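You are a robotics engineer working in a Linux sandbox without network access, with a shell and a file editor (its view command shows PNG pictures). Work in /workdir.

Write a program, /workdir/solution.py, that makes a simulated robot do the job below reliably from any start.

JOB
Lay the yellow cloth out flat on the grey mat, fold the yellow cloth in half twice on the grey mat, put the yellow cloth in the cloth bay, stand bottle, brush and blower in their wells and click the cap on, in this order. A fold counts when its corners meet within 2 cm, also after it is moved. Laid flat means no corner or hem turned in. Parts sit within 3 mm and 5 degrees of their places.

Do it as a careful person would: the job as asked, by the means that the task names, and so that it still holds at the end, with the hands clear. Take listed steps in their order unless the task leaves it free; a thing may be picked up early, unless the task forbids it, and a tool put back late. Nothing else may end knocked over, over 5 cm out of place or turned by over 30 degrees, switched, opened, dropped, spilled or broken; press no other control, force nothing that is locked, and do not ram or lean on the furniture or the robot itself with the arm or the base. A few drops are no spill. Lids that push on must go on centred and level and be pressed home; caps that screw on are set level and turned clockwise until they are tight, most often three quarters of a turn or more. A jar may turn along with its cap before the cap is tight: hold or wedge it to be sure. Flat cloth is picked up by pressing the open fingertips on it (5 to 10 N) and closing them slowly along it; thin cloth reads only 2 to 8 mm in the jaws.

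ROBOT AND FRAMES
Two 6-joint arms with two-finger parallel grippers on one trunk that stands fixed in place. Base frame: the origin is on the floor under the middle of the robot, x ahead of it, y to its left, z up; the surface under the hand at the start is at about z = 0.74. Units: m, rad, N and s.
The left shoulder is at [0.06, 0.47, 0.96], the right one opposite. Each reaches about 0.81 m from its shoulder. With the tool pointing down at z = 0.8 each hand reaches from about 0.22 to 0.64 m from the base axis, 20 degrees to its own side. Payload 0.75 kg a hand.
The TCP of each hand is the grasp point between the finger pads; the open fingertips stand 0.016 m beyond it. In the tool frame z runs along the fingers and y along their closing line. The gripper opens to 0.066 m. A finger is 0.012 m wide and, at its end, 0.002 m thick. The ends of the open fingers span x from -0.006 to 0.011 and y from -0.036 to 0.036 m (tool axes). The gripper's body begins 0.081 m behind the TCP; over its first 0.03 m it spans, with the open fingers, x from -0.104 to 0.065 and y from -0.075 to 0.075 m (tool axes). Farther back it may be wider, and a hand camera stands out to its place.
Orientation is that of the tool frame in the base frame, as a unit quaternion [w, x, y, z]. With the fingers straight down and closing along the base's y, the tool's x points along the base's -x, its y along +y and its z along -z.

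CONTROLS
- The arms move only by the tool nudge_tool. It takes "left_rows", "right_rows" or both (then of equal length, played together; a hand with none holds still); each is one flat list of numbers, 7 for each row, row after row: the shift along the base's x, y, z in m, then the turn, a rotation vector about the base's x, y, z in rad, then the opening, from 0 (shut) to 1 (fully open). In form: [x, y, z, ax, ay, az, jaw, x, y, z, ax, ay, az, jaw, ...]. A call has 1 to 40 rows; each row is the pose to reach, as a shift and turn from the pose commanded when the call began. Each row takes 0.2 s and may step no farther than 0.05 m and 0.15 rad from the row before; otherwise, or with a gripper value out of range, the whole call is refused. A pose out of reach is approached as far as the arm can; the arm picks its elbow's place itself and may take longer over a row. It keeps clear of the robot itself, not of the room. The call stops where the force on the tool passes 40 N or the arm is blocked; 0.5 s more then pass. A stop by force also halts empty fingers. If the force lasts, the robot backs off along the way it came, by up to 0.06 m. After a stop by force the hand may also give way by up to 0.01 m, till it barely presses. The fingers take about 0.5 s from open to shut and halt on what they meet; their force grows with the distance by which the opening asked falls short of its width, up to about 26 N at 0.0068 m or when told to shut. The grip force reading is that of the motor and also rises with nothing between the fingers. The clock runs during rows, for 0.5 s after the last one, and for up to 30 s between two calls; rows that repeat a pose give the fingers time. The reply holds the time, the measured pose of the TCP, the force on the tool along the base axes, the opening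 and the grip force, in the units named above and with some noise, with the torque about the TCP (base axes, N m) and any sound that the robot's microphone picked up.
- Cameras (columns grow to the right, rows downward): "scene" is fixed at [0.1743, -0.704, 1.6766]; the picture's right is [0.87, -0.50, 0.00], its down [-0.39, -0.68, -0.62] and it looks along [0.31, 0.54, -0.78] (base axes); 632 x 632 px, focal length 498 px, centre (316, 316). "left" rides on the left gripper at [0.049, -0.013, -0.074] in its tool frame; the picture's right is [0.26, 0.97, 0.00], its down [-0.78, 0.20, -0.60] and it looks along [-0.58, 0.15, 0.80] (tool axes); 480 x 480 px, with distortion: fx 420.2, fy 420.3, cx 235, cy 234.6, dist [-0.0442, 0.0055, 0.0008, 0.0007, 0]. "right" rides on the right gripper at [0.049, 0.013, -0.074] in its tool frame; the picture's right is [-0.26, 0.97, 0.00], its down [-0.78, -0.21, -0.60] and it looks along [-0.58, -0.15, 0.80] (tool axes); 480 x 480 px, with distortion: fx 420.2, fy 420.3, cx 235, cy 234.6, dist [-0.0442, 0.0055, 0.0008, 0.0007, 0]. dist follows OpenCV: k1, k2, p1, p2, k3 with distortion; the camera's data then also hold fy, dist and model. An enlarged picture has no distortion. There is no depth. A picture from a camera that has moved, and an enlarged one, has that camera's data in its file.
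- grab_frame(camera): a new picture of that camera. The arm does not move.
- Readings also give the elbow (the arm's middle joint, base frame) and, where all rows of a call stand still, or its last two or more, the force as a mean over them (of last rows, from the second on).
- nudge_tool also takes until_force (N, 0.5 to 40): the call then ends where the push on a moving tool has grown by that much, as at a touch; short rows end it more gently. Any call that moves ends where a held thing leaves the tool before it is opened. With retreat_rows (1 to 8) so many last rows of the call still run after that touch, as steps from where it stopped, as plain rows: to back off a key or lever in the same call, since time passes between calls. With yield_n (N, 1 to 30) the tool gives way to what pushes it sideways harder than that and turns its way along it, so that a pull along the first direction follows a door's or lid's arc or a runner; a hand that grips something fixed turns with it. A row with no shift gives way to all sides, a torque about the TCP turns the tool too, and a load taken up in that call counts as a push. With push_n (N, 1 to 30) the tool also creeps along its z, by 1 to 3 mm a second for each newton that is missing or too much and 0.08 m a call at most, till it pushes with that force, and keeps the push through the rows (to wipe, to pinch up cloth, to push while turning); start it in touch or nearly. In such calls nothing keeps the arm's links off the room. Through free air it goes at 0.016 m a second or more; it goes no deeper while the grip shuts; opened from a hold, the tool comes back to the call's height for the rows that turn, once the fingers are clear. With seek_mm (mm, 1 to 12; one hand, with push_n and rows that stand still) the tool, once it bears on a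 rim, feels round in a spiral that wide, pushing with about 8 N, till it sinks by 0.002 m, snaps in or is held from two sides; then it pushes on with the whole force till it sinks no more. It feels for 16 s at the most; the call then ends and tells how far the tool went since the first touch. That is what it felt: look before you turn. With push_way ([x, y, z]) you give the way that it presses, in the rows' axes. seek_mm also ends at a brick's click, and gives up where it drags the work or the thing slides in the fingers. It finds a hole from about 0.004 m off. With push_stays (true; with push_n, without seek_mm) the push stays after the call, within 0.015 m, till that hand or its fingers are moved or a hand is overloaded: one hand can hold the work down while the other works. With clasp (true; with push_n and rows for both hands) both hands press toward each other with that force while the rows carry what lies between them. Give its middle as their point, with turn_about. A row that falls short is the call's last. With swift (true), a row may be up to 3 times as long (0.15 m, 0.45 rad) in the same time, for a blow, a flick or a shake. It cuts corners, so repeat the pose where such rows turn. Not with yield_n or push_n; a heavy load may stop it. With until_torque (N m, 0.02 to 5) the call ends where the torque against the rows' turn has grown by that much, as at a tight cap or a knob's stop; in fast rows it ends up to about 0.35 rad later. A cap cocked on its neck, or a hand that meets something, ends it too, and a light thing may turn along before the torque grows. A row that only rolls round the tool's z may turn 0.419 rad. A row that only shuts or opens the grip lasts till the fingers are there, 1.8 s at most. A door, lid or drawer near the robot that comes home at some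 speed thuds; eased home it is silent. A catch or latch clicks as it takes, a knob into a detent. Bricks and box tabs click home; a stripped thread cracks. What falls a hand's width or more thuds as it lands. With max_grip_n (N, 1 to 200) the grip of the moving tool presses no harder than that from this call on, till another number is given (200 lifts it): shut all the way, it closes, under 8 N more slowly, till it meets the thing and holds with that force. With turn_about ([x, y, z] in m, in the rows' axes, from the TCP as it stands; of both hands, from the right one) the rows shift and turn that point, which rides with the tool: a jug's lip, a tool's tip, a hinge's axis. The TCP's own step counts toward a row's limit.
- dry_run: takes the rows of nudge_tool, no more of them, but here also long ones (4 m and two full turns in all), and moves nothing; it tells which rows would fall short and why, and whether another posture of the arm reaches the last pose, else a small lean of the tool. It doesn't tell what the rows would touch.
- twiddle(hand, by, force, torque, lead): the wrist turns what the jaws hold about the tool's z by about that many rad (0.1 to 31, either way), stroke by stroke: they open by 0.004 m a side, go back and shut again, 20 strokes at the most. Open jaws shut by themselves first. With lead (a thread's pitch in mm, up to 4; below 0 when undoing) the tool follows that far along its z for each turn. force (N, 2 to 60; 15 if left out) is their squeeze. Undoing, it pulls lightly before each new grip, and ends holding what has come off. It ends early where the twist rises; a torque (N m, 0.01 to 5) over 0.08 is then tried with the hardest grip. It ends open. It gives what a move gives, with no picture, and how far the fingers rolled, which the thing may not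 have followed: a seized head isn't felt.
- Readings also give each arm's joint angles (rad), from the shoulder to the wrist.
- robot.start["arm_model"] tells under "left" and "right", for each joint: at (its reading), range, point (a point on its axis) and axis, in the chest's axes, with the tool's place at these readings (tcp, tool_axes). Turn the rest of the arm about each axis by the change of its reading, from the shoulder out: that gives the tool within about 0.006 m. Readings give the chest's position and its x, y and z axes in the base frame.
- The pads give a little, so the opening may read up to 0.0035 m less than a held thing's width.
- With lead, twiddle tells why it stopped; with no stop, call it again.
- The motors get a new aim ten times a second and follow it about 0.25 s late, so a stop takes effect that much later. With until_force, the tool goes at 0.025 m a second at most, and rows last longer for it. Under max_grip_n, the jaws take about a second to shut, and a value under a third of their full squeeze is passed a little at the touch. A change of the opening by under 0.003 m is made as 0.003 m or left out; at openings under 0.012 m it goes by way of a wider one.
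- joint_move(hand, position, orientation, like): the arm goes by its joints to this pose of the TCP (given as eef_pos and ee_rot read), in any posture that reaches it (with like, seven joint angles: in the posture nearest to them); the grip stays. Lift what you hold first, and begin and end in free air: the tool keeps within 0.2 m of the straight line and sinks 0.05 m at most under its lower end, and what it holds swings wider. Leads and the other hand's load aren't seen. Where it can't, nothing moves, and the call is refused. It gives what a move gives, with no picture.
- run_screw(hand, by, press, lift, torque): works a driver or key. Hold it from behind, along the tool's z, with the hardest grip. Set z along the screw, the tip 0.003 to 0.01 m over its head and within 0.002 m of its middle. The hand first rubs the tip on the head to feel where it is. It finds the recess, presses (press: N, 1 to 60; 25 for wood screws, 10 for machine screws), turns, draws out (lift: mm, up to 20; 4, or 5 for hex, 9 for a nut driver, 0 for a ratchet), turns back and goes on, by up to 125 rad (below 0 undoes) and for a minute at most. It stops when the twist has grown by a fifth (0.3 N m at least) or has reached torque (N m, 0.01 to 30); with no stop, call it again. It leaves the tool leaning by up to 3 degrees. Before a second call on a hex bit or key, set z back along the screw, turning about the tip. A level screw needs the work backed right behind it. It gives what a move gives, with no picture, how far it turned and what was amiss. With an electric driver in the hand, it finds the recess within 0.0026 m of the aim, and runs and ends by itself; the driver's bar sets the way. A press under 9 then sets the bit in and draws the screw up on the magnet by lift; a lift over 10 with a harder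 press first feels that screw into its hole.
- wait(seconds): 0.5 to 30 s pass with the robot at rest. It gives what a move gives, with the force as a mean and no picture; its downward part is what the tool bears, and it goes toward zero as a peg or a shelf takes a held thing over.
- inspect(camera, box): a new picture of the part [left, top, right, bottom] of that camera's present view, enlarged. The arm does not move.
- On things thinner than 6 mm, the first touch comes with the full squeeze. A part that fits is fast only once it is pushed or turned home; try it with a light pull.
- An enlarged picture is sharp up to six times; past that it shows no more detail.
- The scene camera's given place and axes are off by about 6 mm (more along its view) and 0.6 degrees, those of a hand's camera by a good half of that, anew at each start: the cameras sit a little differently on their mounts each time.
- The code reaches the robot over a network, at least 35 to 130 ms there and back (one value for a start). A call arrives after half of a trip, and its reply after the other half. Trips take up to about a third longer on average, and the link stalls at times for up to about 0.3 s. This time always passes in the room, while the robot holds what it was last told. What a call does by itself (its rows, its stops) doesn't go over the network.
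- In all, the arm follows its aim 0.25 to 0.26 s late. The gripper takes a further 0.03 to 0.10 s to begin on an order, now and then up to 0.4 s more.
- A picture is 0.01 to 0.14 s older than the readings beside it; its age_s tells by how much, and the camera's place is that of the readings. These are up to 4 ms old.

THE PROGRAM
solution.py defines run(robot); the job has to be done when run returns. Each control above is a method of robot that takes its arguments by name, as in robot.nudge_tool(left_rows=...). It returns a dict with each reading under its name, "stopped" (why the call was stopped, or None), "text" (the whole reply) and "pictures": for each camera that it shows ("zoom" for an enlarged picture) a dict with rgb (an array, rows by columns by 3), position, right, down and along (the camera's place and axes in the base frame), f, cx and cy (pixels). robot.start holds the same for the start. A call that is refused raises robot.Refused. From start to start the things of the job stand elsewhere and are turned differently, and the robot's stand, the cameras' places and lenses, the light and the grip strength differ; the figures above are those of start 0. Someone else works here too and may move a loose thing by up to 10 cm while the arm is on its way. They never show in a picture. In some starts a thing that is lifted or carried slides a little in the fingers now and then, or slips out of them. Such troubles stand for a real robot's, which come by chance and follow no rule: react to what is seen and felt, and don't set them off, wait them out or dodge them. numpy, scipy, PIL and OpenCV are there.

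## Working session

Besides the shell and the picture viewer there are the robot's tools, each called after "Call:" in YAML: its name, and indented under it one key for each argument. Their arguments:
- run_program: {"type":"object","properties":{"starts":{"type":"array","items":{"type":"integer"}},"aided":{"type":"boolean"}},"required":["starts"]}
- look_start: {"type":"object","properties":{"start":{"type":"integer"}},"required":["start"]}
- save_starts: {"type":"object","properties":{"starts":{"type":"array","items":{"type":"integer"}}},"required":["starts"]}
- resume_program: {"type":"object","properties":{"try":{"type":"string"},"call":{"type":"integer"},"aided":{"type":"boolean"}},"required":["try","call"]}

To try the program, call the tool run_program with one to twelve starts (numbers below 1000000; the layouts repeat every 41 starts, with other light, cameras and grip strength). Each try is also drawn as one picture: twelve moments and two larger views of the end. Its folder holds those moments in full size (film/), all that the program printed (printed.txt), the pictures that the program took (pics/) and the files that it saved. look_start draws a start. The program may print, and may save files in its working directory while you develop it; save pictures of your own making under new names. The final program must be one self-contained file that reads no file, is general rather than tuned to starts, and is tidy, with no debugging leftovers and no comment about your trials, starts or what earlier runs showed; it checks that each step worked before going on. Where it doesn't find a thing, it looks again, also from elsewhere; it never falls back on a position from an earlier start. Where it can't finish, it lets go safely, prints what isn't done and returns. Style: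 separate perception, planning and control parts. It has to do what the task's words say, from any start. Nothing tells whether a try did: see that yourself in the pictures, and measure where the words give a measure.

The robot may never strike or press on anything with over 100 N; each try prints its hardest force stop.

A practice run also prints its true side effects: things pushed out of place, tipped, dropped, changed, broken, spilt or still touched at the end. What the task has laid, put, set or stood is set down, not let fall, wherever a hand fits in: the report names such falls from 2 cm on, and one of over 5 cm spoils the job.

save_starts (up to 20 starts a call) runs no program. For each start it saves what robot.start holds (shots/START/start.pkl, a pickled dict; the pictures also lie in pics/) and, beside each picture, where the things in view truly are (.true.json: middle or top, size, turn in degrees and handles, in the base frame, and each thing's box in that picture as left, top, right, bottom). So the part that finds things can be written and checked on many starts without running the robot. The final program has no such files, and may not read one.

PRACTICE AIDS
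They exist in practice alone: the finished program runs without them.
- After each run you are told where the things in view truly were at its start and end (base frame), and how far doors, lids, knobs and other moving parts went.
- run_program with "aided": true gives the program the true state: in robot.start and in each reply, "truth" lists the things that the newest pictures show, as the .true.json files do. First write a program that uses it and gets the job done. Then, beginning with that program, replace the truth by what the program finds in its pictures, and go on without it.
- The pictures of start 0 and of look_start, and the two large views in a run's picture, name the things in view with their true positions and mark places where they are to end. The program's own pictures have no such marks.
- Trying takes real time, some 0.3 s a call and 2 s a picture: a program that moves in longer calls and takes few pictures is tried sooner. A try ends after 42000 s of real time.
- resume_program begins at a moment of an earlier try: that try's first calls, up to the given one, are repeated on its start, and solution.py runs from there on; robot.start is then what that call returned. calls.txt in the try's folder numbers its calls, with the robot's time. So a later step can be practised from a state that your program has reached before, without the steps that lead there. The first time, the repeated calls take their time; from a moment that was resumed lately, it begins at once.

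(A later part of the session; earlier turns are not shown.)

Call:
run_program:
  starts: [82,83,84,85,88,91,92,102,108,111,119,121]
  aided: true

```text
start 82: the program ran to its end; ended at 641 s after 346 calls; force stops 0; side effects: screen cloth is still touched; picture: runs/062_start82/film.png
truly, at the start (base frame, m): yellow cloth middle [0.488, 0.143, 0.76], its own corners [[0.402, 0.215, 0.747], [0.42, 0.145, 0.741], [0.536, 0.032, 0.741], [0.519, 0.241, 0.741]], 21% lying open; grey mat top [0.485, -0.12, 0.74], turned -90.0 degrees; cloth bay top [0.473, -0.47, 0.752], turned -90.0 degrees; screen cleaner bottle middle [0.336, -0.267, 0.756], turned 178.0 degrees; red vent brush middle [0.323, -0.398, 0.79], turned -38.0 degrees; black dust blower middle [0.329, -0.565, 0.798], turned -90.0 degrees; blue spray cap middle [0.304, -0.499, 0.762], turned 94.0 degrees; cleaning board middle [0.467, -0.47, 0.744], turned -90.0 degrees; blue cleaning case middle [0.502, -0.47, 0.762], turned -90.0 degrees
truly, at the end (base frame, m): yellow cloth middle [0.646, -0.1, 0.953], its own corners [[0.608, 0.018, 1.08], [0.628, 0.024, 0.805], [0.567, -0.2, 0.828], [0.616, -0.221, 1.052]], 13% lying open; grey mat top [0.485, -0.12, 0.74], turned -90.0 degrees; cloth bay top [0.473, -0.47, 0.752], turned -90.0 degrees; screen cleaner bottle middle [0.361, -0.645, 0.791], turned -170.0 degrees; red vent brush middle [0.328, -0.425, 0.79], turned -38.0 degrees; black dust blower middle [0.329, -0.565, 0.798], turned -90.0 degrees; blue spray cap middle [0.304, -0.499, 0.762], turned 94.0 degrees; leaflet middle [0.833, -0.246, 0.873], turned -80.0 degrees; blue cleaning case middle [0.502, -0.47, 0.762], turned -90.0 degrees
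None 05:58:43
spreading: the cloth slipped out
spreading: the cloth slipped out
[640] TIME UP spread
real 4434

start 83: the program ran to its end; ended at 645 s after 420 calls; force stops 0; side effects: screen cloth is still touched; picture: runs/062_start83/film.png
truly, at the start (base frame, m): yellow cloth middle [0.542, 0.27, 0.762], its own corners [[0.436, 0.292, 0.75], [0.502, 0.207, 0.741], [0.625, 0.208, 0.741], [0.519, 0.377, 0.741]], 21% lying open; grey mat top [0.485, -0.12, 0.74], turned -90.0 degrees; cloth bay top [0.473, -0.47, 0.752], turned -90.0 degrees; screen cleaner bottle middle [0.375, -0.262, 0.756], turned 179.0 degrees; red vent brush middle [0.309, -0.464, 0.79], turned 61.0 degrees; black dust blower middle [0.337, -0.68, 0.758], turned -179.0 degrees; blue spray cap middle [0.321, -0.54, 0.762], turned -52.0 degrees; cleaning board middle [0.467, -0.47, 0.744], turned -90.0 degrees; blue cleaning case middle [0.502, -0.47, 0.762], turned -90.0 degrees; leaflet middle [0.801, -0.159, 0.873], turned -98.0 degrees
truly, at the end (base frame, m): yellow cloth middle [0.458, -0.102, 0.744], its own corners [[0.602, 0.061, 0.746], [0.316, 0.04, 0.747], [0.311, -0.259, 0.747], [0.61, -0.25, 0.75]], 86% lying open; grey mat top [0.485, -0.12, 0.74], turned -90.0 degrees; cloth bay top [0.473, -0.47, 0.752], turned -90.0 degrees; screen cleaner bottle middle [0.438, -0.647, 0.791], turned -143.0 degrees; red vent brush middle [0.309, -0.464, 0.79], turned 61.0 degrees; black dust blower middle [0.337, -0.68, 0.758], turned -179.0 degrees; blue spray cap middle [0.321, -0.54, 0.762], turned -52.0 degrees; cleaning board middle [0.467, -0.47, 0.744], turned -90.0 degrees; blue cleaning case middle [0.502, -0.47, 0.762], turned -90.0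 degrees
None 05:58:42
[259] FLAT after 193 0.98 sides [317, 315, 308, 313] skew 0.9 z [7, 1, 1, 5] at [462, -88] 171
[302] F1 far/near [-3, -3, 3] [1, 4, 0] sheet [321, 163, 313, 146] 7 excess 10 193
[362] f2 {'first': [-1, -6, 0], 'back': 24, 'tail': [-23, 23], 'apart': 96, 'goal': [4, 2, 0], 'share': 1}
[376] F2 max 38 near-far [13, -26, 11] sheet [161, 182, 156, 153] 16 excess 29 242
[376] REJECTED the second fold
[413] BAY max 49 [77, 67, 760] outline [-76, -100] [93, 88] excess 46 270
the cloth: it did not lie well in the bay
[645] TIME UP spread
real 3994

start 84: the program ran to its end; ended at 640 s after 482 calls; force stops 0; side effects: none; picture: runs/062_start84/film.png
truly, at the start (base frame, m): yellow cloth middle [0.498, 0.123, 0.76], its own corners [[0.409, 0.2, 0.75], [0.433, 0.126, 0.741], [0.521, 0.013, 0.742], [0.519, 0.206, 0.752]], 24% lying open; grey mat top [0.485, -0.12, 0.74], turned -90.0 degrees; cloth bay top [0.473, -0.47, 0.752], turned -90.0 degrees; screen cleaner bottle middle [0.323, -0.343, 0.799], turned 159.0 degrees; red vent brush middle [0.329, -0.498, 0.79], turned -90.0 degrees; black dust blower middle [0.329, -0.565, 0.798], turned -90.0 degrees; blue spray cap middle [0.329, -0.44, 0.762], turned -90.0 degrees; cleaning board middle [0.467, -0.47, 0.744], turned -90.0 degrees; blue cleaning case middle [0.502, -0.47, 0.762], turned -90.0 degrees
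truly, at the end (base frame, m): yellow cloth middle [0.474, -0.46, 0.756], its own corners [[0.551, -0.389, 0.755], [0.551, -0.385, 0.753], [0.552, -0.393, 0.759], [0.554, -0.387, 0.758]], 25% lying open; grey mat top [0.485, -0.12, 0.74], turned -90.0 degrees; cloth bay top [0.473, -0.47, 0.752], turned -90.0 degrees; screen cleaner bottle middle [0.602, -0.409, 0.803], turned 116.0 degrees; red vent brush middle [0.6, -0.466, 0.794], turned -76.0 degrees; black dust blower middle [0.599, -0.527, 0.802], turned -119.0 degrees; blue spray cap middle [0.336, -0.641, 0.754], turned -89.0 degrees; cleaning board middle [0.467, -0.47, 0.744], turned -90.0 degrees; blue lead plug middle [0.554, -0.758, 0.752], turned -4.0 degrees; grey lead plug middle [0.584, -0.703, 0.752], turned -2.0 degrees; white lead plug middle [0.596, -0.643, 0.752], turned 0.0 degrees; blue cleaning case middle [0.502, -0.47, 0.762], turned -90.0 degrees; leaflet middle [0.814, -0.009, 0.873], turned -95.0 degrees; white lead middle [0.69, -0.643, 0.751]; grey lead middle [0.69, -0.703, 0.751]; lead board middle [0.69, -0.698, 0.744], turned -90.0 degrees
None 05:58:11
[312] FLAT after 247 0.97 sides [314, 311, 308, 314] skew 0.6 z [6, 8, 15, 4] at [461, -85] 239
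[352] F1 far/near [-2, -4, 8] [4, 2, 14] sheet [313, 161, 322, 152] 11 excess 15 261
[410] f2 {'first': [1, 6, 0], 'back': 12, 'tail': [-25, 16], 'apart': 103, 'goal': [0, -1, 0], 'share': 1}
[424] F2 max 17 near-far [3, 2, 8] sheet [153, 166, 174, 155] 9 excess 19 308
[424] REJECTED the second fold
[462] BAY max 10 [79, 81, 756] outline [-79, -72] [82, 88] excess 5 335
[496] sits bottle True true [1.0, 0.2, -0.2] 0
[537] sits brush True true [-0.1, 0.1, 0.0] 0
[570] sits blower True true [-1.0, 1.4, 0.0] 0
seating the cap: the cap does not go in
[640] TIME UP parts
real 3472

start 85: the program ran to its end; ended at 643 s after 371 calls; force stops 0; side effects: screen cloth is still touched; picture: runs/062_start85/film.png
truly, at the start (base frame, m): yellow cloth middle [0.528, 0.272, 0.758], its own corners [[0.437, 0.341, 0.745], [0.431, 0.247, 0.741], [0.608, 0.192, 0.742], [0.554, 0.382, 0.741]], 24% lying open; grey mat top [0.485, -0.07, 0.74], turned -90.0 degrees; cloth bay top [0.473, -0.42, 0.752], turned -90.0 degrees; screen cleaner bottle middle [0.318, -0.313, 0.799], turned 10.0 degrees; red vent brush middle [0.304, -0.456, 0.79], turned 25.0 degrees; black dust blower middle [0.329, -0.515, 0.798], turned -90.0 degrees; blue spray cap middle [0.329, -0.39, 0.762], turned -90.0 degrees; cleaning board middle [0.467, -0.42, 0.744], turned -90.0 degrees; blue cleaning case middle [0.502, -0.42, 0.762], turned -90.0 degrees
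truly, at the end (base frame, m): yellow cloth middle [0.34, -0.072, 0.749], its own corners [[0.503, 0.02, 0.746], [0.299, 0.085, 0.771], [0.34, -0.147, 0.756], [0.367, -0.242, 0.748]], 58% lying open; grey mat top [0.485, -0.07, 0.74], turned -90.0 degrees; cloth bay top [0.473, -0.42, 0.752], turned -90.0 degrees; screen cleaner bottle middle [0.364, -0.595, 0.791], turned -36.0 degrees; red vent brush middle [0.304, -0.456, 0.79], turned 25.0 degrees; black dust blower middle [0.329, -0.515, 0.798], turned -90.0 degrees; cleaning board middle [0.467, -0.42, 0.744], turned -90.0 degrees; blue cleaning case middle [0.502, -0.42, 0.762], turned -90.0 degrees
None 05:58:44
[257] FLAT after 192 0.99 sides [303, 316, 314, 301] skew -1.3 z [1, 9, 1, 7] at [474, -52] 165
[298] F1 far/near [9, 10, 11] [-1, 6, 1] sheet [320, 156, 317, 153] 8 excess 11 187
[358] f2 {'first': [-2, 0, 0], 'back': 24, 'tail': [-19, 23], 'apart': 98, 'goal': [1, 1, 0], 'share': 1}
[373] F2 max 35 near-far [19, -17, 3] sheet [162, 173, 146, 154] 12 excess 20 235
[373] REJECTED the second fold
[410] BAY max 51 [67, 74, 761] outline [-78, -90] [90, 93] excess 41 263
the cloth: it did not lie well in the bay
[643] TIME UP spread
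real 4233

start 88: the program ran to its end; ended at 641 s after 388 calls; force stops 2, the hardest at 50 N; side effects: screen cloth is still touched; picture: runs/062_start88/film.png
truly, at the start (base frame, m): yellow cloth middle [0.553, 0.305, 0.758], its own corners [[0.424, 0.319, 0.754], [0.484, 0.25, 0.743], [0.631, 0.258, 0.742], [0.585, 0.437, 0.741]], 28% lying open; grey mat top [0.485, -0.07, 0.74], turned -90.0 degrees; cloth bay top [0.473, -0.42, 0.752], turned -90.0 degrees; screen cleaner bottle middle [0.339, -0.218, 0.756], turned 177.0 degrees; red vent brush middle [0.305, -0.449, 0.79], turned -112.0 degrees; black dust blower middle [0.335, -0.544, 0.798], turned 93.0 degrees; blue spray cap middle [0.329, -0.39, 0.762], turned -90.0 degrees; cleaning board middle [0.467, -0.42, 0.744], turned -90.0 degrees; blue cleaning case middle [0.502, -0.42, 0.762], turned -90.0 degrees; white lead plug middle [0.596, -0.593, 0.752], turned 0.0 degrees
truly, at the end (base frame, m): yellow cloth middle [0.441, -0.053, 0.756], its own corners [[0.418, -0.219, 0.811], [0.462, -0.005, 0.756], [0.409, 0.127, 0.741], [0.462, -0.091, 0.741]], 34% lying open; grey mat top [0.485, -0.07, 0.74], turned -90.0 degrees; cloth bay top [0.474, -0.431, 0.752], turned -90.0 degrees; screen cleaner bottle middle [0.336, -0.646, 0.791], turned 114.0 degrees; red vent brush middle [0.305, -0.449, 0.79], turned -112.0 degrees; black dust blower middle [0.335, -0.544, 0.798], turned 93.0 degrees; blue spray cap middle [0.329, -0.39, 0.762], turned -90.0 degrees; cleaning board middle [0.467, -0.42, 0.744], turned -90.0 degrees; blue cleaning case middle [0.503, -0.431, 0.762], turned -90.0 degrees; leaflet middle [0.807, -0.118, 0.873], turned -93.0 degrees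; white lead plug middle [0.596, -0.593, 0.752], turned 0.0 degrees
None 05:58:09
spreading: the corner is no longer there
[247] FLAT after 178 0.98 sides [316, 317, 312, 315] skew 0.2 z [3, 1, 1, 9] at [486, -63] 176
[285] F1 far/near [1, -1, 2] [2, 2, 3] sheet [322, 160, 311, 153] 10 excess 14 197
[343] f2 {'first': [-3, 5, 0], 'back': 0, 'tail': [-20, 18], 'apart': 106, 'goal': [4, 0, 0], 'share': 1}
[358] F2 max 18 near-far [3, -4, 10] sheet [156, 167, 158, 155] 7 excess 14 243
[394] BAY max 34 [74, 84, 762] outline [-78, -80] [84, 103] excess 32 270
the cloth: it did not lie well in the bay
spreading: a pinch came up empty
[641] TIME UP spread
real 4477

start 91: the program ran to its end; ended at 641 s after 451 calls; force stops 0; side effects: none; picture: runs/062_start91/film.png
truly, at the start (base frame, m): yellow cloth middle [0.528, 0.246, 0.758], its own corners [[0.436, 0.319, 0.754], [0.461, 0.255, 0.741], [0.574, 0.144, 0.744], [0.567, 0.328, 0.757]], 22% lying open; cloth bay top [0.423, -0.42, 0.752], turned -90.0 degrees; screen cleaner bottle middle [0.308, -0.218, 0.756], turned -3.0 degrees; red vent brush middle [0.265, -0.463, 0.79], turned 170.0 degrees; black dust blower middle [0.278, -0.545, 0.798], turned -73.0 degrees; blue spray cap middle [0.279, -0.39, 0.762], turned -90.0 degrees; cleaning board middle [0.417, -0.42, 0.744], turned -90.0 degrees; blue cleaning case middle [0.452, -0.42, 0.762], turned -90.0 degrees; leaflet middle [0.722, -0.014, 0.873], turned -74.0 degrees; white lead plug middle [0.546, -0.593, 0.752], turned 0.0 degrees
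truly, at the end (base frame, m): yellow cloth middle [0.42, -0.417, 0.757], its own corners [[0.48, -0.337, 0.757], [0.48, -0.328, 0.757], [0.499, -0.352, 0.764], [0.491, -0.338, 0.758]], 26% lying open; grey mat top [0.435, -0.07, 0.74], turned -90.0 degrees; cloth bay top [0.423, -0.42, 0.752], turned -90.0 degrees; screen cleaner bottle middle [0.551, -0.357, 0.803], turned 7.0 degrees; red vent brush middle [0.551, -0.415, 0.794], turned 172.0 degrees; black dust blower middle [0.55, -0.477, 0.802], turned -109.0 degrees; blue spray cap middle [0.551, -0.357, 0.845], turned -89.0 degrees; blue cleaning case middle [0.452, -0.42, 0.762], turned -90.0 degrees; cleaning board middle [0.417, -0.42, 0.744], turned -90.0 degrees; leaflet middle [0.722, -0.014, 0.873], turned -74.0 degrees; white lead plug middle [0.546, -0.593, 0.752], turned 0.0 degrees; white lead middle [0.64, -0.593, 0.751]; grey lead plug middle [0.533, -0.653, 0.752], turned -2.0 degrees; white lead plug middle [0.734, -0.593, 0.752], turned 179.0 degrees; lead board middle [0.64, -0.648, 0.744], turned -90.0 degrees; grey lead middle [0.64, -0.653, 0.751]
None 05:58:12
spreading: the corner is no longer there
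[306] FLAT after 238 0.99 sides [311, 317, 315, 315] skew -0.4 z [1, 1, 4, 4] at [421, -62] 209
[352] F1 far/near [2, -1, 1] [6, 6, 5] sheet [322, 159, 318, 152] 12 excess 16 231
[412] f2 {'first': [-1, 1, 0], 'back': 0, 'tail': [-23, 19], 'apart': 105, 'goal': [5, 2, 0], 'share': 1}
[426] F2 max 29 near-far [9, -10, 9] sheet [159, 178, 167, 152] 11 excess 25 278
[426] REJECTED the second fold
[465] BAY max 32 [64, 82, 759] outline [-86, -81] [84, 91] excess 15 306
[500] sits bottle True true [0.1, 1.5, -0.2] 0
[541] sits brush True true [-0.8, 0.9, 0.0] 0
[584] sits blower True true [-0.5, 1.1, 0.0] 0
[641] TIME UP parts
real 3473

start 92: the program ran to its end; ended at 646 s after 421 calls; force stops 0; side effects: none; picture: runs/062_start92/film.png
truly, at the start (base frame, m): yellow cloth middle [0.463, 0.261, 0.76], its own corners [[0.376, 0.327, 0.753], [0.397, 0.269, 0.741], [0.473, 0.144, 0.741], [0.481, 0.348, 0.755]], 22% lying open; grey mat top [0.435, -0.07, 0.74], turned -90.0 degrees; cloth bay top [0.423, -0.42, 0.752], turned -90.0 degrees; screen cleaner bottle middle [0.279, -0.325, 0.799], turned -90.0 degrees; red vent brush middle [0.279, -0.448, 0.79], turned -90.0 degrees; black dust blower middle [0.283, -0.547, 0.798], turned -178.0 degrees; blue spray cap middle [0.274, -0.375, 0.762], turned 98.0 degrees; cleaning board middle [0.417, -0.42, 0.744], turned -90.0 degrees; blue cleaning case middle [0.452, -0.42, 0.762], turned -90.0 degrees
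truly, at the end (base frame, m): yellow cloth middle [0.4, -0.067, 0.742], its own corners [[0.552, -0.228, 0.747], [0.25, -0.218, 0.741], [0.244, 0.095, 0.741], [0.541, 0.064, 0.757]], 98% lying open; grey mat top [0.435, -0.07, 0.74], turned -90.0 degrees; cloth bay top [0.423, -0.42, 0.752], turned -90.0 degrees; screen cleaner bottle middle [0.312, -0.643, 0.791], turned -150.0 degrees; red vent brush middle [0.279, -0.448, 0.79], turned -90.0 degrees; black dust blower middle [0.283, -0.547, 0.798], turned -178.0 degrees; blue spray cap middle [0.274, -0.375, 0.762], turned 98.0 degrees; cleaning board middle [0.417, -0.42, 0.744], turned -90.0 degrees; blue cleaning case middle [0.452, -0.42, 0.762], turned -90.0 degrees; leaflet middle [0.762, -0.112, 0.873], turned -99.0 degrees; white lead plug middle [0.546, -0.593, 0.752], turned 0.0 degrees
None 05:58:46
spreading: the cloth slipped out
spreading: the corner is no longer there
[639] FLAT after 572 0.98 sides [302, 292, 299, 313] skew -5.3 z [1, 7, 17, 1] at [396, -71] 418
[646] TIME UP f1
real 3777

start 102: the program ran to its end; ended at 640 s after 451 calls; force stops 0; side effects: none; picture: runs/062_start102/film.png
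truly, at the start (base frame, m): yellow cloth middle [0.584, 0.184, 0.76], its own corners [[0.496, 0.238, 0.745], [0.521, 0.181, 0.741], [0.649, 0.098, 0.741], [0.567, 0.279, 0.741]], 20% lying open; grey mat top [0.485, -0.12, 0.74], turned -90.0 degrees; cloth bay top [0.473, -0.47, 0.752], turned -90.0 degrees; screen cleaner bottle middle [0.383, -0.265, 0.756], turned 3.0 degrees; red vent brush middle [0.329, -0.498, 0.79], turned -90.0 degrees; black dust blower middle [0.332, -0.578, 0.798], turned 11.0 degrees; blue spray cap middle [0.308, -0.355, 0.762], turned 115.0 degrees; cleaning board middle [0.467, -0.47, 0.744], turned -90.0 degrees; blue cleaning case middle [0.502, -0.47, 0.762], turned -90.0 degrees; leaflet middle [0.822, -0.229, 0.873], turned -71.0 degrees
truly, at the end (base frame, m): yellow cloth middle [0.466, -0.468, 0.757], its own corners [[0.535, -0.383, 0.755], [0.532, -0.398, 0.767], [0.542, -0.392, 0.765], [0.528, -0.381, 0.763]], 26% lying open; grey mat top [0.485, -0.12, 0.74], turned -90.0 degrees; cloth bay top [0.472, -0.47, 0.752], turned -90.0 degrees; screen cleaner bottle middle [0.602, -0.409, 0.803], turned -85.0 degrees; red vent brush middle [0.601, -0.466, 0.794], turned -158.0 degrees; black dust blower middle [0.599, -0.528, 0.802], turned -19.0 degrees; blue spray cap middle [0.601, -0.409, 0.845], turned 113.0 degrees; blue cleaning case middle [0.501, -0.47, 0.762], turned -90.0 degrees; cleaning board middle [0.467, -0.47, 0.744], turned -90.0 degrees; white lead plug middle [0.596, -0.643, 0.752], turned 0.0 degrees; leaflet middle [0.822, -0.229, 0.873], turned -71.0 degrees; white lead middle [0.69, -0.643, 0.751]; white lead plug middle [0.784, -0.643, 0.752], turned 179.0 degrees; grey lead plug middle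 [0.583, -0.703, 0.752], turned -2.0 degrees; lead board middle [0.69, -0.698, 0.744], turned -90.0 degrees; grey lead middle [0.69, -0.703, 0.751]
None 05:58:09
spreading: the corner is no longer there
[264] FLAT after 198 0.97 sides [308, 308, 307, 312] skew 1.4 z [5, 18, 10, 6] at [450, -96] 159
[304] F1 far/near [-14, 12, 17] [-4, 6, 7] sheet [317, 163, 322, 150] 8 excess 11 181
[360] f2 {'first': [0, 1, 0], 'back': 0, 'tail': [-24, 20], 'apart': 99, 'goal': [1, -1, 0], 'share': 1}
[375] F2 max 21 near-far [0, -2, 13] sheet [155, 163, 169, 153] 9 excess 14 227
[413] BAY max 20 [62, 82, 762] outline [-89, -79] [77, 89] excess 14 255
[446] sits bottle True true [1.4, 0.3, -0.2] 0
seating the brush: the brush does not go in
[570] sits brush True true [0.7, 0.4, 0.0] 0
[602] sits blower True true [-0.9, 0.5, 0.0] 0
[640] TIME UP parts
real 3604

start 108: the program crashed; ended at 8 s after 12 calls; force stops 2, the hardest at 40 N; side effects: none; picture: runs/062_start108/film.png
truly, at the start (base frame, m): yellow cloth middle [0.468, 0.117, 0.759], its own corners [[0.357, 0.141, 0.749], [0.41, 0.073, 0.745], [0.556, 0.084, 0.741], [0.442, 0.226, 0.753]], 23% lying open; grey mat top [0.435, -0.17, 0.74], turned -90.0 degrees; cloth bay top [0.423, -0.52, 0.752], turned -90.0 degrees; screen cleaner bottle middle [0.279, -0.425, 0.799], turned -90.0 degrees; red vent brush middle [0.269, -0.596, 0.79], turned 127.0 degrees; black dust blower middle [0.246, -0.72, 0.758], turned 7.0 degrees; blue spray cap middle [0.279, -0.49, 0.762], turned -90.0 degrees; cleaning board middle [0.417, -0.52, 0.744], turned -90.0 degrees; blue cleaning case middle [0.452, -0.52, 0.762], turned -90.0 degrees
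truly, at the end (base frame, m): yellow cloth middle [0.468, 0.117, 0.759], its own corners [[0.357, 0.141, 0.749], [0.41, 0.073, 0.745], [0.556, 0.084, 0.741], [0.442, 0.226, 0.753]], 23% lying open; grey mat top [0.435, -0.17, 0.74], turned -90.0 degrees; cloth bay top [0.423, -0.52, 0.752], turned -90.0 degrees; screen cleaner bottle middle [0.279, -0.425, 0.799], turned -90.0 degrees; red vent brush middle [0.269, -0.596, 0.79], turned 127.0 degrees; black dust blower middle [0.246, -0.72, 0.758], turned 7.0 degrees; blue spray cap middle [0.279, -0.49, 0.762], turned -90.0 degrees; cleaning board middle [0.417, -0.52, 0.744], turned -90.0 degrees; blue cleaning case middle [0.452, -0.52, 0.762], turned -90.0 degrees
None 05:58:11
[8] ERR [('job.py', 1), ('jobs.py', 64), ('p_survey.py', 24)] Failed('the mat and the case are not to be seen')
Traceback (most recent call last):
  File "solution.py", line 14, in run
    finally: d.save()
             ~~~~~~^^
  File "/workdir/dev/devrun.py", line 51, in save
    cal=s.rig.calibration; lf=s.rig.room.leaflet
                              ^^^^^^^^^^^^^^^^^^
AttributeError: 'NoneType' object has no attribute 'leaflet'

start 111: the program ran to its end; ended at 640 s after 424 calls; force stops 0; side effects: none; picture: runs/062_start111/film.png
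truly, at the start (base frame, m): yellow cloth middle [0.511, 0.185, 0.762], its own corners [[0.412, 0.221, 0.745], [0.441, 0.128, 0.741], [0.577, 0.077, 0.741], [0.485, 0.277, 0.741]], 21% lying open; cloth bay top [0.473, -0.52, 0.752], turned -90.0 degrees; screen cleaner bottle middle [0.356, -0.315, 0.756], turned 180.0 degrees; red vent brush middle [0.315, -0.525, 0.79], turned 44.0 degrees; black dust blower middle [0.325, -0.45, 0.798], turned -25.0 degrees; blue spray cap middle [0.405, -0.676, 0.752], turned -174.0 degrees; blue cleaning case middle [0.502, -0.52, 0.762], turned -90.0 degrees; cleaning board middle [0.467, -0.52, 0.744], turned -90.0 degrees; white lead plug middle [0.596, -0.693, 0.752], turned 0.0 degrees
truly, at the end (base frame, m): yellow cloth middle [0.473, -0.524, 0.756], its own corners [[0.553, -0.45, 0.757], [0.549, -0.444, 0.758], [0.553, -0.464, 0.761], [0.558, -0.459, 0.757]], 26% lying open; grey mat top [0.485, -0.17, 0.74], turned -90.0 degrees; cloth bay top [0.474, -0.539, 0.752], turned -89.0 degrees; screen cleaner bottle middle [0.601, -0.474, 0.803], turned 154.0 degrees; red vent brush middle [0.602, -0.533, 0.794], turned 14.0 degrees; black dust blower middle [0.602, -0.594, 0.802], turned -70.0 degrees; blue spray cap middle [0.405, -0.676, 0.752], turned -174.0 degrees; cleaning board middle [0.467, -0.52, 0.744], turned -90.0 degrees; grey lead plug middle [0.584, -0.753, 0.752], turned -2.0 degrees; white lead plug middle [0.596, -0.693, 0.752], turned 0.0 degrees; blue cleaning case middle [0.503, -0.538, 0.762], turned -89.0 degrees; white lead middle [0.69, -0.693, 0.751]; lead board middle [0.69, -0.748, 0.744], turned -90.0 degrees; grey lead middle [0.69, -0.753, 0.751]; blue lead middle [0.69, -0.808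, 0.75]; leaflet middle [0.817, -0.187, 0.873], turned -105.0 degrees
None 05:58:42
[297] FLAT after 198 0.99 sides [314, 317, 311, 311] skew 0.3 z [1, 3, 10, 7] at [453, -141] 177
[336] F1 far/near [3, 1, 2] [2, 9, 9] sheet [317, 162, 319, 137] 16 excess 22 199
[336] REJECTED the first fold
[397] f2 {'first': [1, 8, 0], 'back': 12, 'tail': [-25, 13], 'apart': 96, 'goal': [2, 1, 0], 'share': 1}
[411] F2 max 13 near-far [-1, -1, 6] sheet [162, 165, 155, 154] 8 excess 12 246
[450] BAY max 21 [80, 84, 758] outline [-84, -74] [85, 97] excess 17 274
[483] sits bottle True true [-0.2, 1.7, -0.2] 0
[515] sits brush True true [0.1, 0.4, 0.0] 0
seating the blower: the blower does not go in
[622] sits blower True true [-0.1, 1.3, 0.0] 0
[640] TIME UP parts
real 3214

start 119: the program ran to its end; ended at 570 s after 367 calls; force stops 0; side effects: none; picture: runs/062_start119/film.png
truly, at the start (base frame, m): yellow cloth middle [0.469, 0.141, 0.76], its own corners [[0.359, 0.144, 0.749], [0.418, 0.065, 0.741], [0.581, 0.117, 0.743], [0.426, 0.241, 0.741]], 21% lying open; grey mat top [0.435, -0.17, 0.74], turned -90.0 degrees; cloth bay top [0.423, -0.52, 0.752], turned -90.0 degrees; screen cleaner bottle middle [0.262, -0.443, 0.799], turned -135.0 degrees; red vent brush middle [0.279, -0.548, 0.79], turned -90.0 degrees; black dust blower middle [0.271, -0.62, 0.798], turned 158.0 degrees; blue spray cap middle [0.279, -0.49, 0.762], turned -90.0 degrees; cleaning board middle [0.417, -0.52, 0.744], turned -90.0 degrees; blue cleaning case middle [0.452, -0.52, 0.762], turned -90.0 degrees
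truly, at the end (base frame, m): yellow cloth middle [0.424, -0.515, 0.758], its own corners [[0.496, -0.44, 0.755], [0.496, -0.434, 0.753], [0.498, -0.446, 0.762], [0.503, -0.443, 0.758]], 25% lying open; grey mat top [0.435, -0.17, 0.74], turned -90.0 degrees; cloth bay top [0.423, -0.52, 0.752], turned -90.0 degrees; screen cleaner bottle middle [0.551, -0.459, 0.803], turned -134.0 degrees; red vent brush middle [0.55, -0.515, 0.794], turned -76.0 degrees; black dust blower middle [0.55, -0.577, 0.802], turned 144.0 degrees; blue spray cap middle [0.551, -0.459, 0.844], turned -92.0 degrees; cleaning board middle [0.417, -0.52, 0.744], turned -90.0 degrees; blue cleaning case middle [0.452, -0.52, 0.762], turned -90.0 degrees
None 05:58:46
spreading: the corner is no longer there
[258] FLAT after 193 0.97 sides [311, 315, 313, 308] skew 0.4 z [5, 2, 1, 8] at [423, -147] 151
[302] F1 far/near [-1, -4, 3] [-1, 7, 1] sheet [318, 160, 317, 146] 8 excess 12 172
[363] f2 {'first': [0, 4, 0], 'back': 12, 'tail': [-21, 19], 'apart': 94, 'goal': [1, 0, 0], 'share': 1}
[378] F2 max 16 near-far [5, 0, 8] sheet [162, 161, 157, 155] 9 excess 13 220
[417] BAY max 15 [75, 79, 757] outline [-75, -80] [81, 84] excess 14 248
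[452] sits bottle True true [0.1, -1.0, -0.2] 0
[484] sits brush True true [-0.9, 1.0, 0.0] 0
[516] sits blower True true [-0.7, 0.5, 0.0] 0
[565] sits cap True true [-0.2, -0.9, -1.2] 0
[565] DONE []
real 3056

start 121: the program ran to its end; ended at 640 s after 383 calls; force stops 3, the hardest at 44 N; side effects: screen cloth is still touched; picture: runs/062_start121/film.png
truly, at the start (base frame, m): yellow cloth middle [0.455, 0.106, 0.758], its own corners [[0.336, 0.12, 0.748], [0.391, 0.059, 0.741], [0.557, 0.068, 0.741], [0.457, 0.222, 0.741]], 27% lying open; cloth bay top [0.423, -0.52, 0.752], turned -90.0 degrees; screen cleaner bottle middle [0.279, -0.425, 0.799], turned -90.0 degrees; red vent brush middle [0.279, -0.548, 0.79], turned -90.0 degrees; black dust blower middle [0.316, -0.712, 0.759], turned 4.0 degrees; blue spray cap middle [0.279, -0.49, 0.762], turned -90.0 degrees; cleaning board middle [0.417, -0.52, 0.744], turned -90.0 degrees; blue cleaning case middle [0.452, -0.52, 0.762], turned -90.0 degrees
truly, at the end (base frame, m): yellow cloth middle [0.418, -0.011, 0.788], its own corners [[0.406, -0.173, 0.748], [0.399, -0.161, 0.848], [0.476, 0.093, 0.741], [0.436, 0.126, 0.764]], 23% lying open; grey mat top [0.435, -0.17, 0.74], turned -90.0 degrees; cloth bay top [0.423, -0.52, 0.752], turned -90.0 degrees; screen cleaner bottle middle [0.28, -0.611, 0.799], turned -148.0 degrees; black dust blower middle [0.316, -0.712, 0.759], turned 4.0 degrees; blue spray cap middle [0.279, -0.49, 0.762], turned -90.0 degrees; leaflet middle [0.783, -0.222, 0.873], turned -109.0 degrees; cleaning board middle [0.417, -0.52, 0.744], turned -90.0 degrees; blue cleaning case middle [0.452, -0.52, 0.762], turned -90.0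 degrees
None 05:58:12
[297] FLAT after 231 1.0 sides [314, 317, 314, 311] skew 0.7 z [1, 7, 5, 4] at [394, -143] 188
[342] F1 far/near [2, 0, 2] [-1, 3, 5] sheet [321, 156, 316, 153] 11 excess 15 210
[424] f2 {'first': [-1, 4, 0], 'back': 12, 'tail': [-25, 19], 'apart': 108, 'goal': [5, 1, 0], 'share': 1}
[439] F2 max 17 near-far [11, -7, -1] sheet [170, 166, 148, 156] 13 excess 18 275
[492] BAY max 31 [84, 70, 763] outline [-69, -89] [109, 83] excess 26 313
the cloth: it did not lie well in the bay
[640] TIME UP spread
real 4534
```

```bash
cd /workdir; cat src/p_survey.py; cut -c1-230 runs/062_start108/trace.txt; cut -c1-200 runs/062_start108/log.txt; for s in 88 111 121; do echo == $s; awk '/F2 max/{f=1} f{print} /BAY max/{exit}' runs/062_start$s/log.txt | cut -c1-230; done
```

```text
# ======================================================================================================
# Control: the first look round
# ======================================================================================================
# Looks as (x, y of the target, distance, swing, tilt, roll): the right hand's in the case's frame, the left's in the mat's.
SURVEY = [{"right": (-0.13, 0.0, 0.42, 0.0, -0.35, 0.0), "left": (0.0, 0.12, 0.42, 0.0, -0.3, 0.0)},
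          {"right": (-0.12, -0.13, 0.38, -0.8, -0.15, 0.0)},
          {"right": (-0.12, 0.13, 0.38, 0.7, -0.15, 0.0), "left": (0.0, 0.1, 0.33, 0.5, 0.2, -0.5)},
          {"right": (0.05, 0.0, 0.3, -0.7, 0.0, -0.3), "left": (-0.05, 0.1, 0.3, -0.5, 0.1, 0.6)},
          {"right": (0.0, 0.3, 0.3, 0.3, 0.2, -0.6), "left": (0.0, 0.2, 0.4, -0.2, -0.2, -0.3)}]


def survey(rig):
    """Find the mat, the case and the leaflet, and calibrate both arms. Gives the pictures taken."""
    views = [rig.view(camera, picture) for camera, picture in rig.robot.start["pictures"].items()]
    arms = {hand: rig.arm(hand) for hand in HANDS}
    places = find_fixtures(views, arms)
    for facing in (0.0, 0.6, -0.6):
        if places is None:
            rig.follow({hand: joint_path(rig.joints[hand], arms[hand].joints(Pose([0.36, -0.3 * SIDE[hand], 1.1], tool_turn(facing))))
                        for hand in HANDS}, hold=1)
            views += [rig.look(camera) for camera in ("scene",) + HANDS]
            places = find_fixtures(views, arms)
    if places is None:
        raise Failed("the mat and the case are not to be seen")
    calibration = rig.calibration = Calibration(*places)
    room = rig.room = Room(calibration)
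    for view in sorted(views, key=lambda view: view.camera != "scene"):
        if view.camera in HANDS:
            calibration.add_fingers(view)
        calibration.add(view)
    frames = {"right": "case", "left": "mat"}
    for looks in SURVEY:
        goals = {}
        for hand, (x, y, distance, *how) in looks.items():
            target = calibration.fixtures[frames[hand]]([x, y, TABLE])
            goal = plan_view(room, hand, target, distance, {**rig.joints, **goals} if goals else None, *how)
            goals.update({} if goal is None else {hand: goal})
        views += rig.look_from(goals)
    leaflet = find_leaflet(views, calibration)
    if leaflet is not None:
        room.leaflet, room.leaflet_half = leaflet, LEAFLET_HALF + 0.02
    for x, roll in ((0.33, 0.0), (0.5, 2.7)):  # the postures of the second fold
        holds = {hand: Hold([x, -0.07 - 0.13 * SIDE[hand], 0.93], -SIDE[hand] * roll, 0.75 * SIDE[hand] * LEFTWARD) for hand in HANDS}
        goals = {hand: room.admits(hand, hold.pose, JAW_SPAN, 0.03) for hand, hold in holds.items()}
        views += rig.look_from({hand: goal for hand, goal in goals.items() if goal is not None})
    for view in views:
        view.pose = calibration.camera_pose(view)
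    calibration.grey = mat_grey(views, calibration)
    return views
1 2.4 {'left_rows': 13, 'right_rows': 13} ('l', [383, 33, 1001], [8, -13, 9], 0.0659) ('r', [307, -369, 1055], [9, 4, 6], 0.0659) stopped in row 5 (left hand): the force on the tool passed its limit at 40 N (the readings are from 
5 5.2 {'left_rows': 11, 'right_rows': 11} ('l', [386, 47, 1000], [13, -17, 10], 0.0659) ('r', [308, -368, 1056], [4, 4, 4], 0.0659) stopped in row 3 (left hand): the force on the tool passed its limit at 40 N (the readings are fro
9 8.2 {'left_rows': 11, 'right_rows': 11} ('l', [404, 74, 1008], [16, -19, 4], 0.0659) ('r', [320, -354, 1068], [-8, -4, -7], 0.0659) 
[1 2] STOP stopped in row 5 (left hand): the force on the tool passed its limit at 40 N (the readings are from after the stop); the commanded pose is now the measured one
[5 5] STOP stopped in row 3 (left hand): the force on the tool passed its limit at 40 N (the readings are from after the stop); the commanded pose is now the measured one
[12 8] ERR [('job.py', 1), ('jobs.py', 64), ('p_survey.py', 24)] Failed('the mat and the case are not to be seen')
== 88
[243 358] F2 max 18 near-far [3, -4, 10] sheet [156, 167, 158, 155] 7 excess 14 243
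[258 375] scooped right [487, -120, 756] 0.0036 ([[606, 8, 743], [606, 9, 742], [609, 0, 755], [607, 6, 750]], 0.23)
[261 377] clamped square 0.0036 moved [[-7, 5, 1], [-7, 5, 1], [-12, 4, 1], [-6, 3, 1]]
[262 385] carried {'r': (2, 163, [428, -469, 764], 0.0034)} ([[550, -346, 756], [538, -336, 772], [552, -363, 765], [555, -359, 760]], 0.24)
[264 388] released ([[548, -346, 755], [536, -336, 771], [554, -364, 765], [555, -359, 759]], 0.27)
[266 390] case ([0, 0], [1, -11])
[270 394] outline area 0.27 ([[548, -346, 755], [536, -336, 771], [554, -364, 765], [555, -359, 759]], 0.27) [((0.38), 2, 203), ((1.0), 2, 150), ((0.75), 0, 6), ((0.51), 1, 134)]
[270 394]    sheet [153, 185, 156, 165] ragged 13 blunt [12, 3, 16, 7]
[270 394] BAY max 34 [74, 84, 762] outline [-78, -80] [84, 103] excess 32 270
== 111
[246 411] F2 max 13 near-far [-1, -1, 6] sheet [162, 165, 155, 154] 8 excess 12 246
[262 430] scooped right [469, -141, 755] 0.0038 ([[598, -23, 745], [595, -23, 743], [595, -34, 751], [597, -24, 747]], 0.23)
[265 432] clamped square 0.0038 moved [[-5, 1, 2], [-5, 1, 1], [-9, 1, 2], [-2, -5, 1]]
[266 440] carried {'r': (2, 158, [430, -565, 765], 0.0035)} ([[553, -453, 757], [550, -447, 759], [553, -467, 761], [558, -460, 757]], 0.23)
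[268 443] released ([[554, -452, 757], [550, -446, 758], [554, -466, 761], [559, -460, 757]], 0.26)
[270 446] case ([0, 0], [1, -19])
[274 450] outline area 0.26 ([[554, -452, 757], [550, -446, 758], [554, -466, 761], [559, -460, 757]], 0.26) [((0.82), 2, 206), ((0.72), 2, 148), ((0.46), 0, 2), ((0.67), 1, 138)]
[274 450]    sheet [157, 170, 152, 154] ragged 6 blunt [5, 5, 9, 3]
[274 450] BAY max 21 [80, 84, 758] outline [-84, -74] [85, 97] excess 17 274
== 121
[275 439] F2 max 17 near-far [11, -7, -1] sheet [170, 166, 148, 156] 13 excess 18 275
[291 458] scooped right [465, -141, 754] 0.0088 ([[575, -12, 748], [575, -11, 747], [587, -24, 747], [590, -16, 745]], 0.24)
[299 468] STOP stopped in row 3 (right hand): the force on the tool passed its limit at 44 N (the readings are from after the stop); the commanded pose is now the measured one
[301 472] scooped right [463, -143, 757] 0.0052 ([[576, -14, 749], [576, -14, 747], [590, -31, 747], [597, -24, 743]], 0.25)
[304 475] clamped square 0.0049 moved [[2, -5, 0], [2, -6, -1], [1, -13, 1], [13, -14, -5]]
[305 483] carried {'r': (2, 168, [375, -561, 765], 0.0052)} ([[496, -441, 758], [498, -436, 762], [508, -457, 765], [519, -456, 772]], 0.26)
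[307 485] released ([[496, -441, 758], [498, -436, 761], [508, -457, 763], [519, -456, 771]], 0.27)
[309 488] case ([0, 0], [0, 0])
[313 492] outline area 0.27 ([[496, -441, 758], [498, -436, 761], [508, -457, 763], [519, -456, 771]], 0.27) [((0.83), 2, 149), ((1.0), 2, 11), ((0.88), 0, 139)]
[313 492]    sheet [148, 178, 179, 149] ragged 18 blunt [12, 2, 23, 5]
[313 492] BAY max 31 [84, 70, 763] outline [-69, -89] [109, 83] excess 26 313
```

View /workdir/runs/062_start108/film.png

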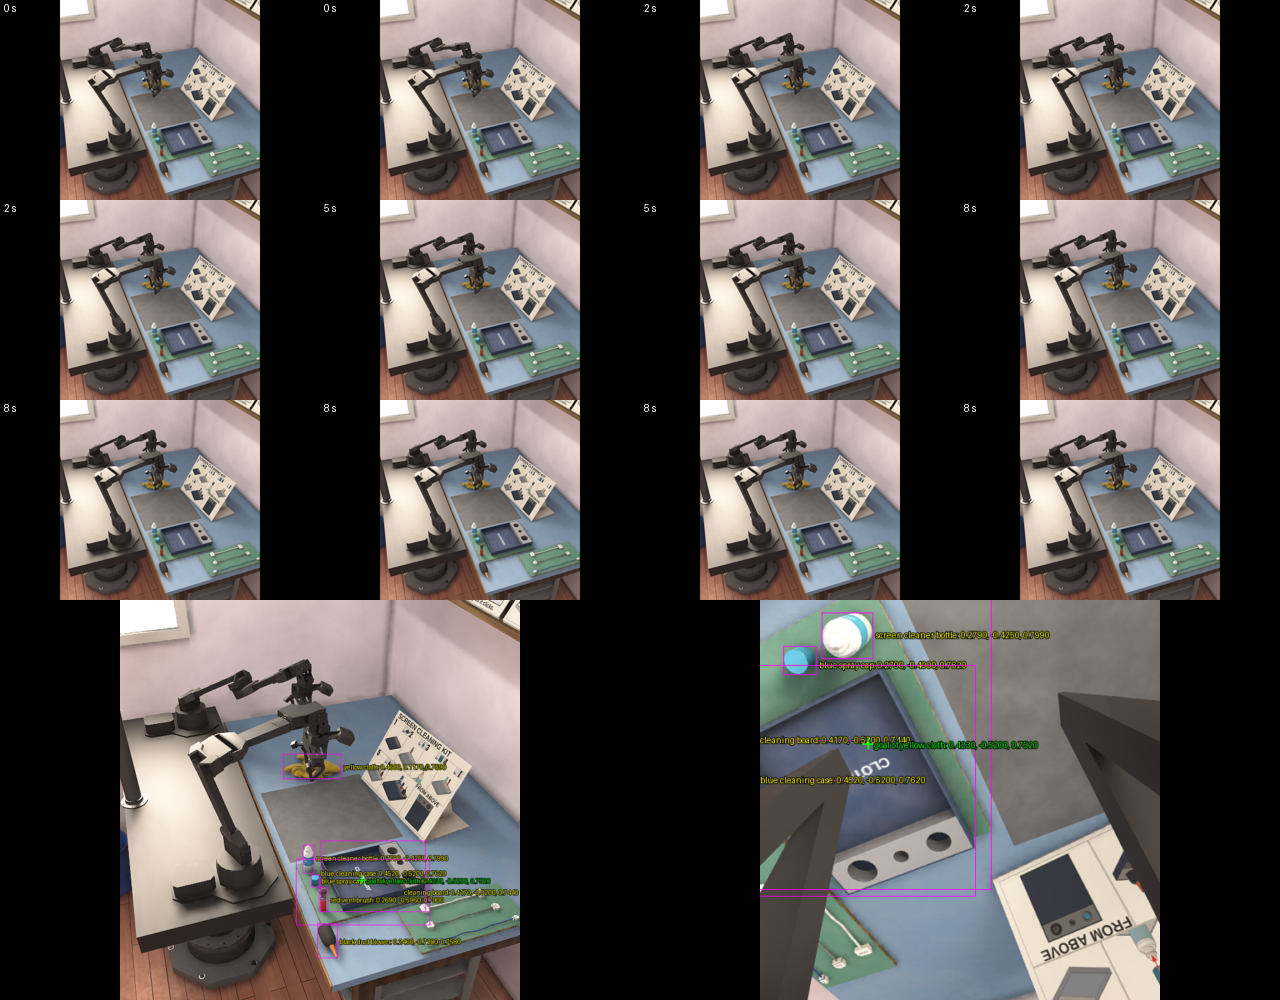

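Call:
save_starts:
  starts: [108,500,501,502,503,504,505,506,507,508,509,510,511,512,513,514,515,516,517,518]

```text
shots/108: start.pkl, pics/000_scene.true.json, pics/000_right.true.json, pics/000_left.true.json
shots/500: start.pkl, pics/000_scene.true.json, pics/000_right.true.json, pics/000_left.true.json
shots/501: start.pkl, pics/000_scene.true.json, pics/000_right.true.json, pics/000_left.true.json
shots/502: start.pkl, pics/000_scene.true.json, pics/000_right.true.json, pics/000_left.true.json
shots/503: start.pkl, pics/000_scene.true.json, pics/000_right.true.json, pics/000_left.true.json
shots/504: start.pkl, pics/000_scene.true.json, pics/000_right.true.json, pics/000_left.true.json
shots/505: start.pkl, pics/000_scene.true.json, pics/000_right.true.json, pics/000_left.true.json
shots/506: start.pkl, pics/000_scene.true.json, pics/000_right.true.json, pics/000_left.true.json
shots/507: start.pkl, pics/000_scene.true.json, pics/000_right.true.json, pics/000_left.true.json
shots/508: start.pkl, pics/000_scene.true.json, pics/000_right.true.json, pics/000_left.true.json
shots/509: start.pkl, pics/000_scene.true.json, pics/000_right.true.json, pics/000_left.true.json
shots/510: start.pkl, pics/000_scene.true.json, pics/000_right.true.json, pics/000_left.true.json
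shots/511: start.pkl, pics/000_scene.true.json, pics/000_right.true.json, pics/000_left.true.json
shots/512: start.pkl, pics/000_scene.true.json, pics/000_right.true.json, pics/000_left.true.json
shots/513: start.pkl, pics/000_scene.true.json, pics/000_right.true.json, pics/000_left.true.json
shots/514: start.pkl, pics/000_scene.true.json, pics/000_right.true.json, pics/000_left.true.json
shots/515: start.pkl, pics/000_scene.true.json, pics/000_right.true.json, pics/000_left.true.json
shots/516: start.pkl, pics/000_scene.true.json, pics/000_right.true.json, pics/000_left.true.json
shots/517: start.pkl, pics/000_scene.true.json, pics/000_right.true.json, pics/000_left.true.json
shots/518: start.pkl, pics/000_scene.true.json, pics/000_right.true.json, pics/000_left.true.json
```

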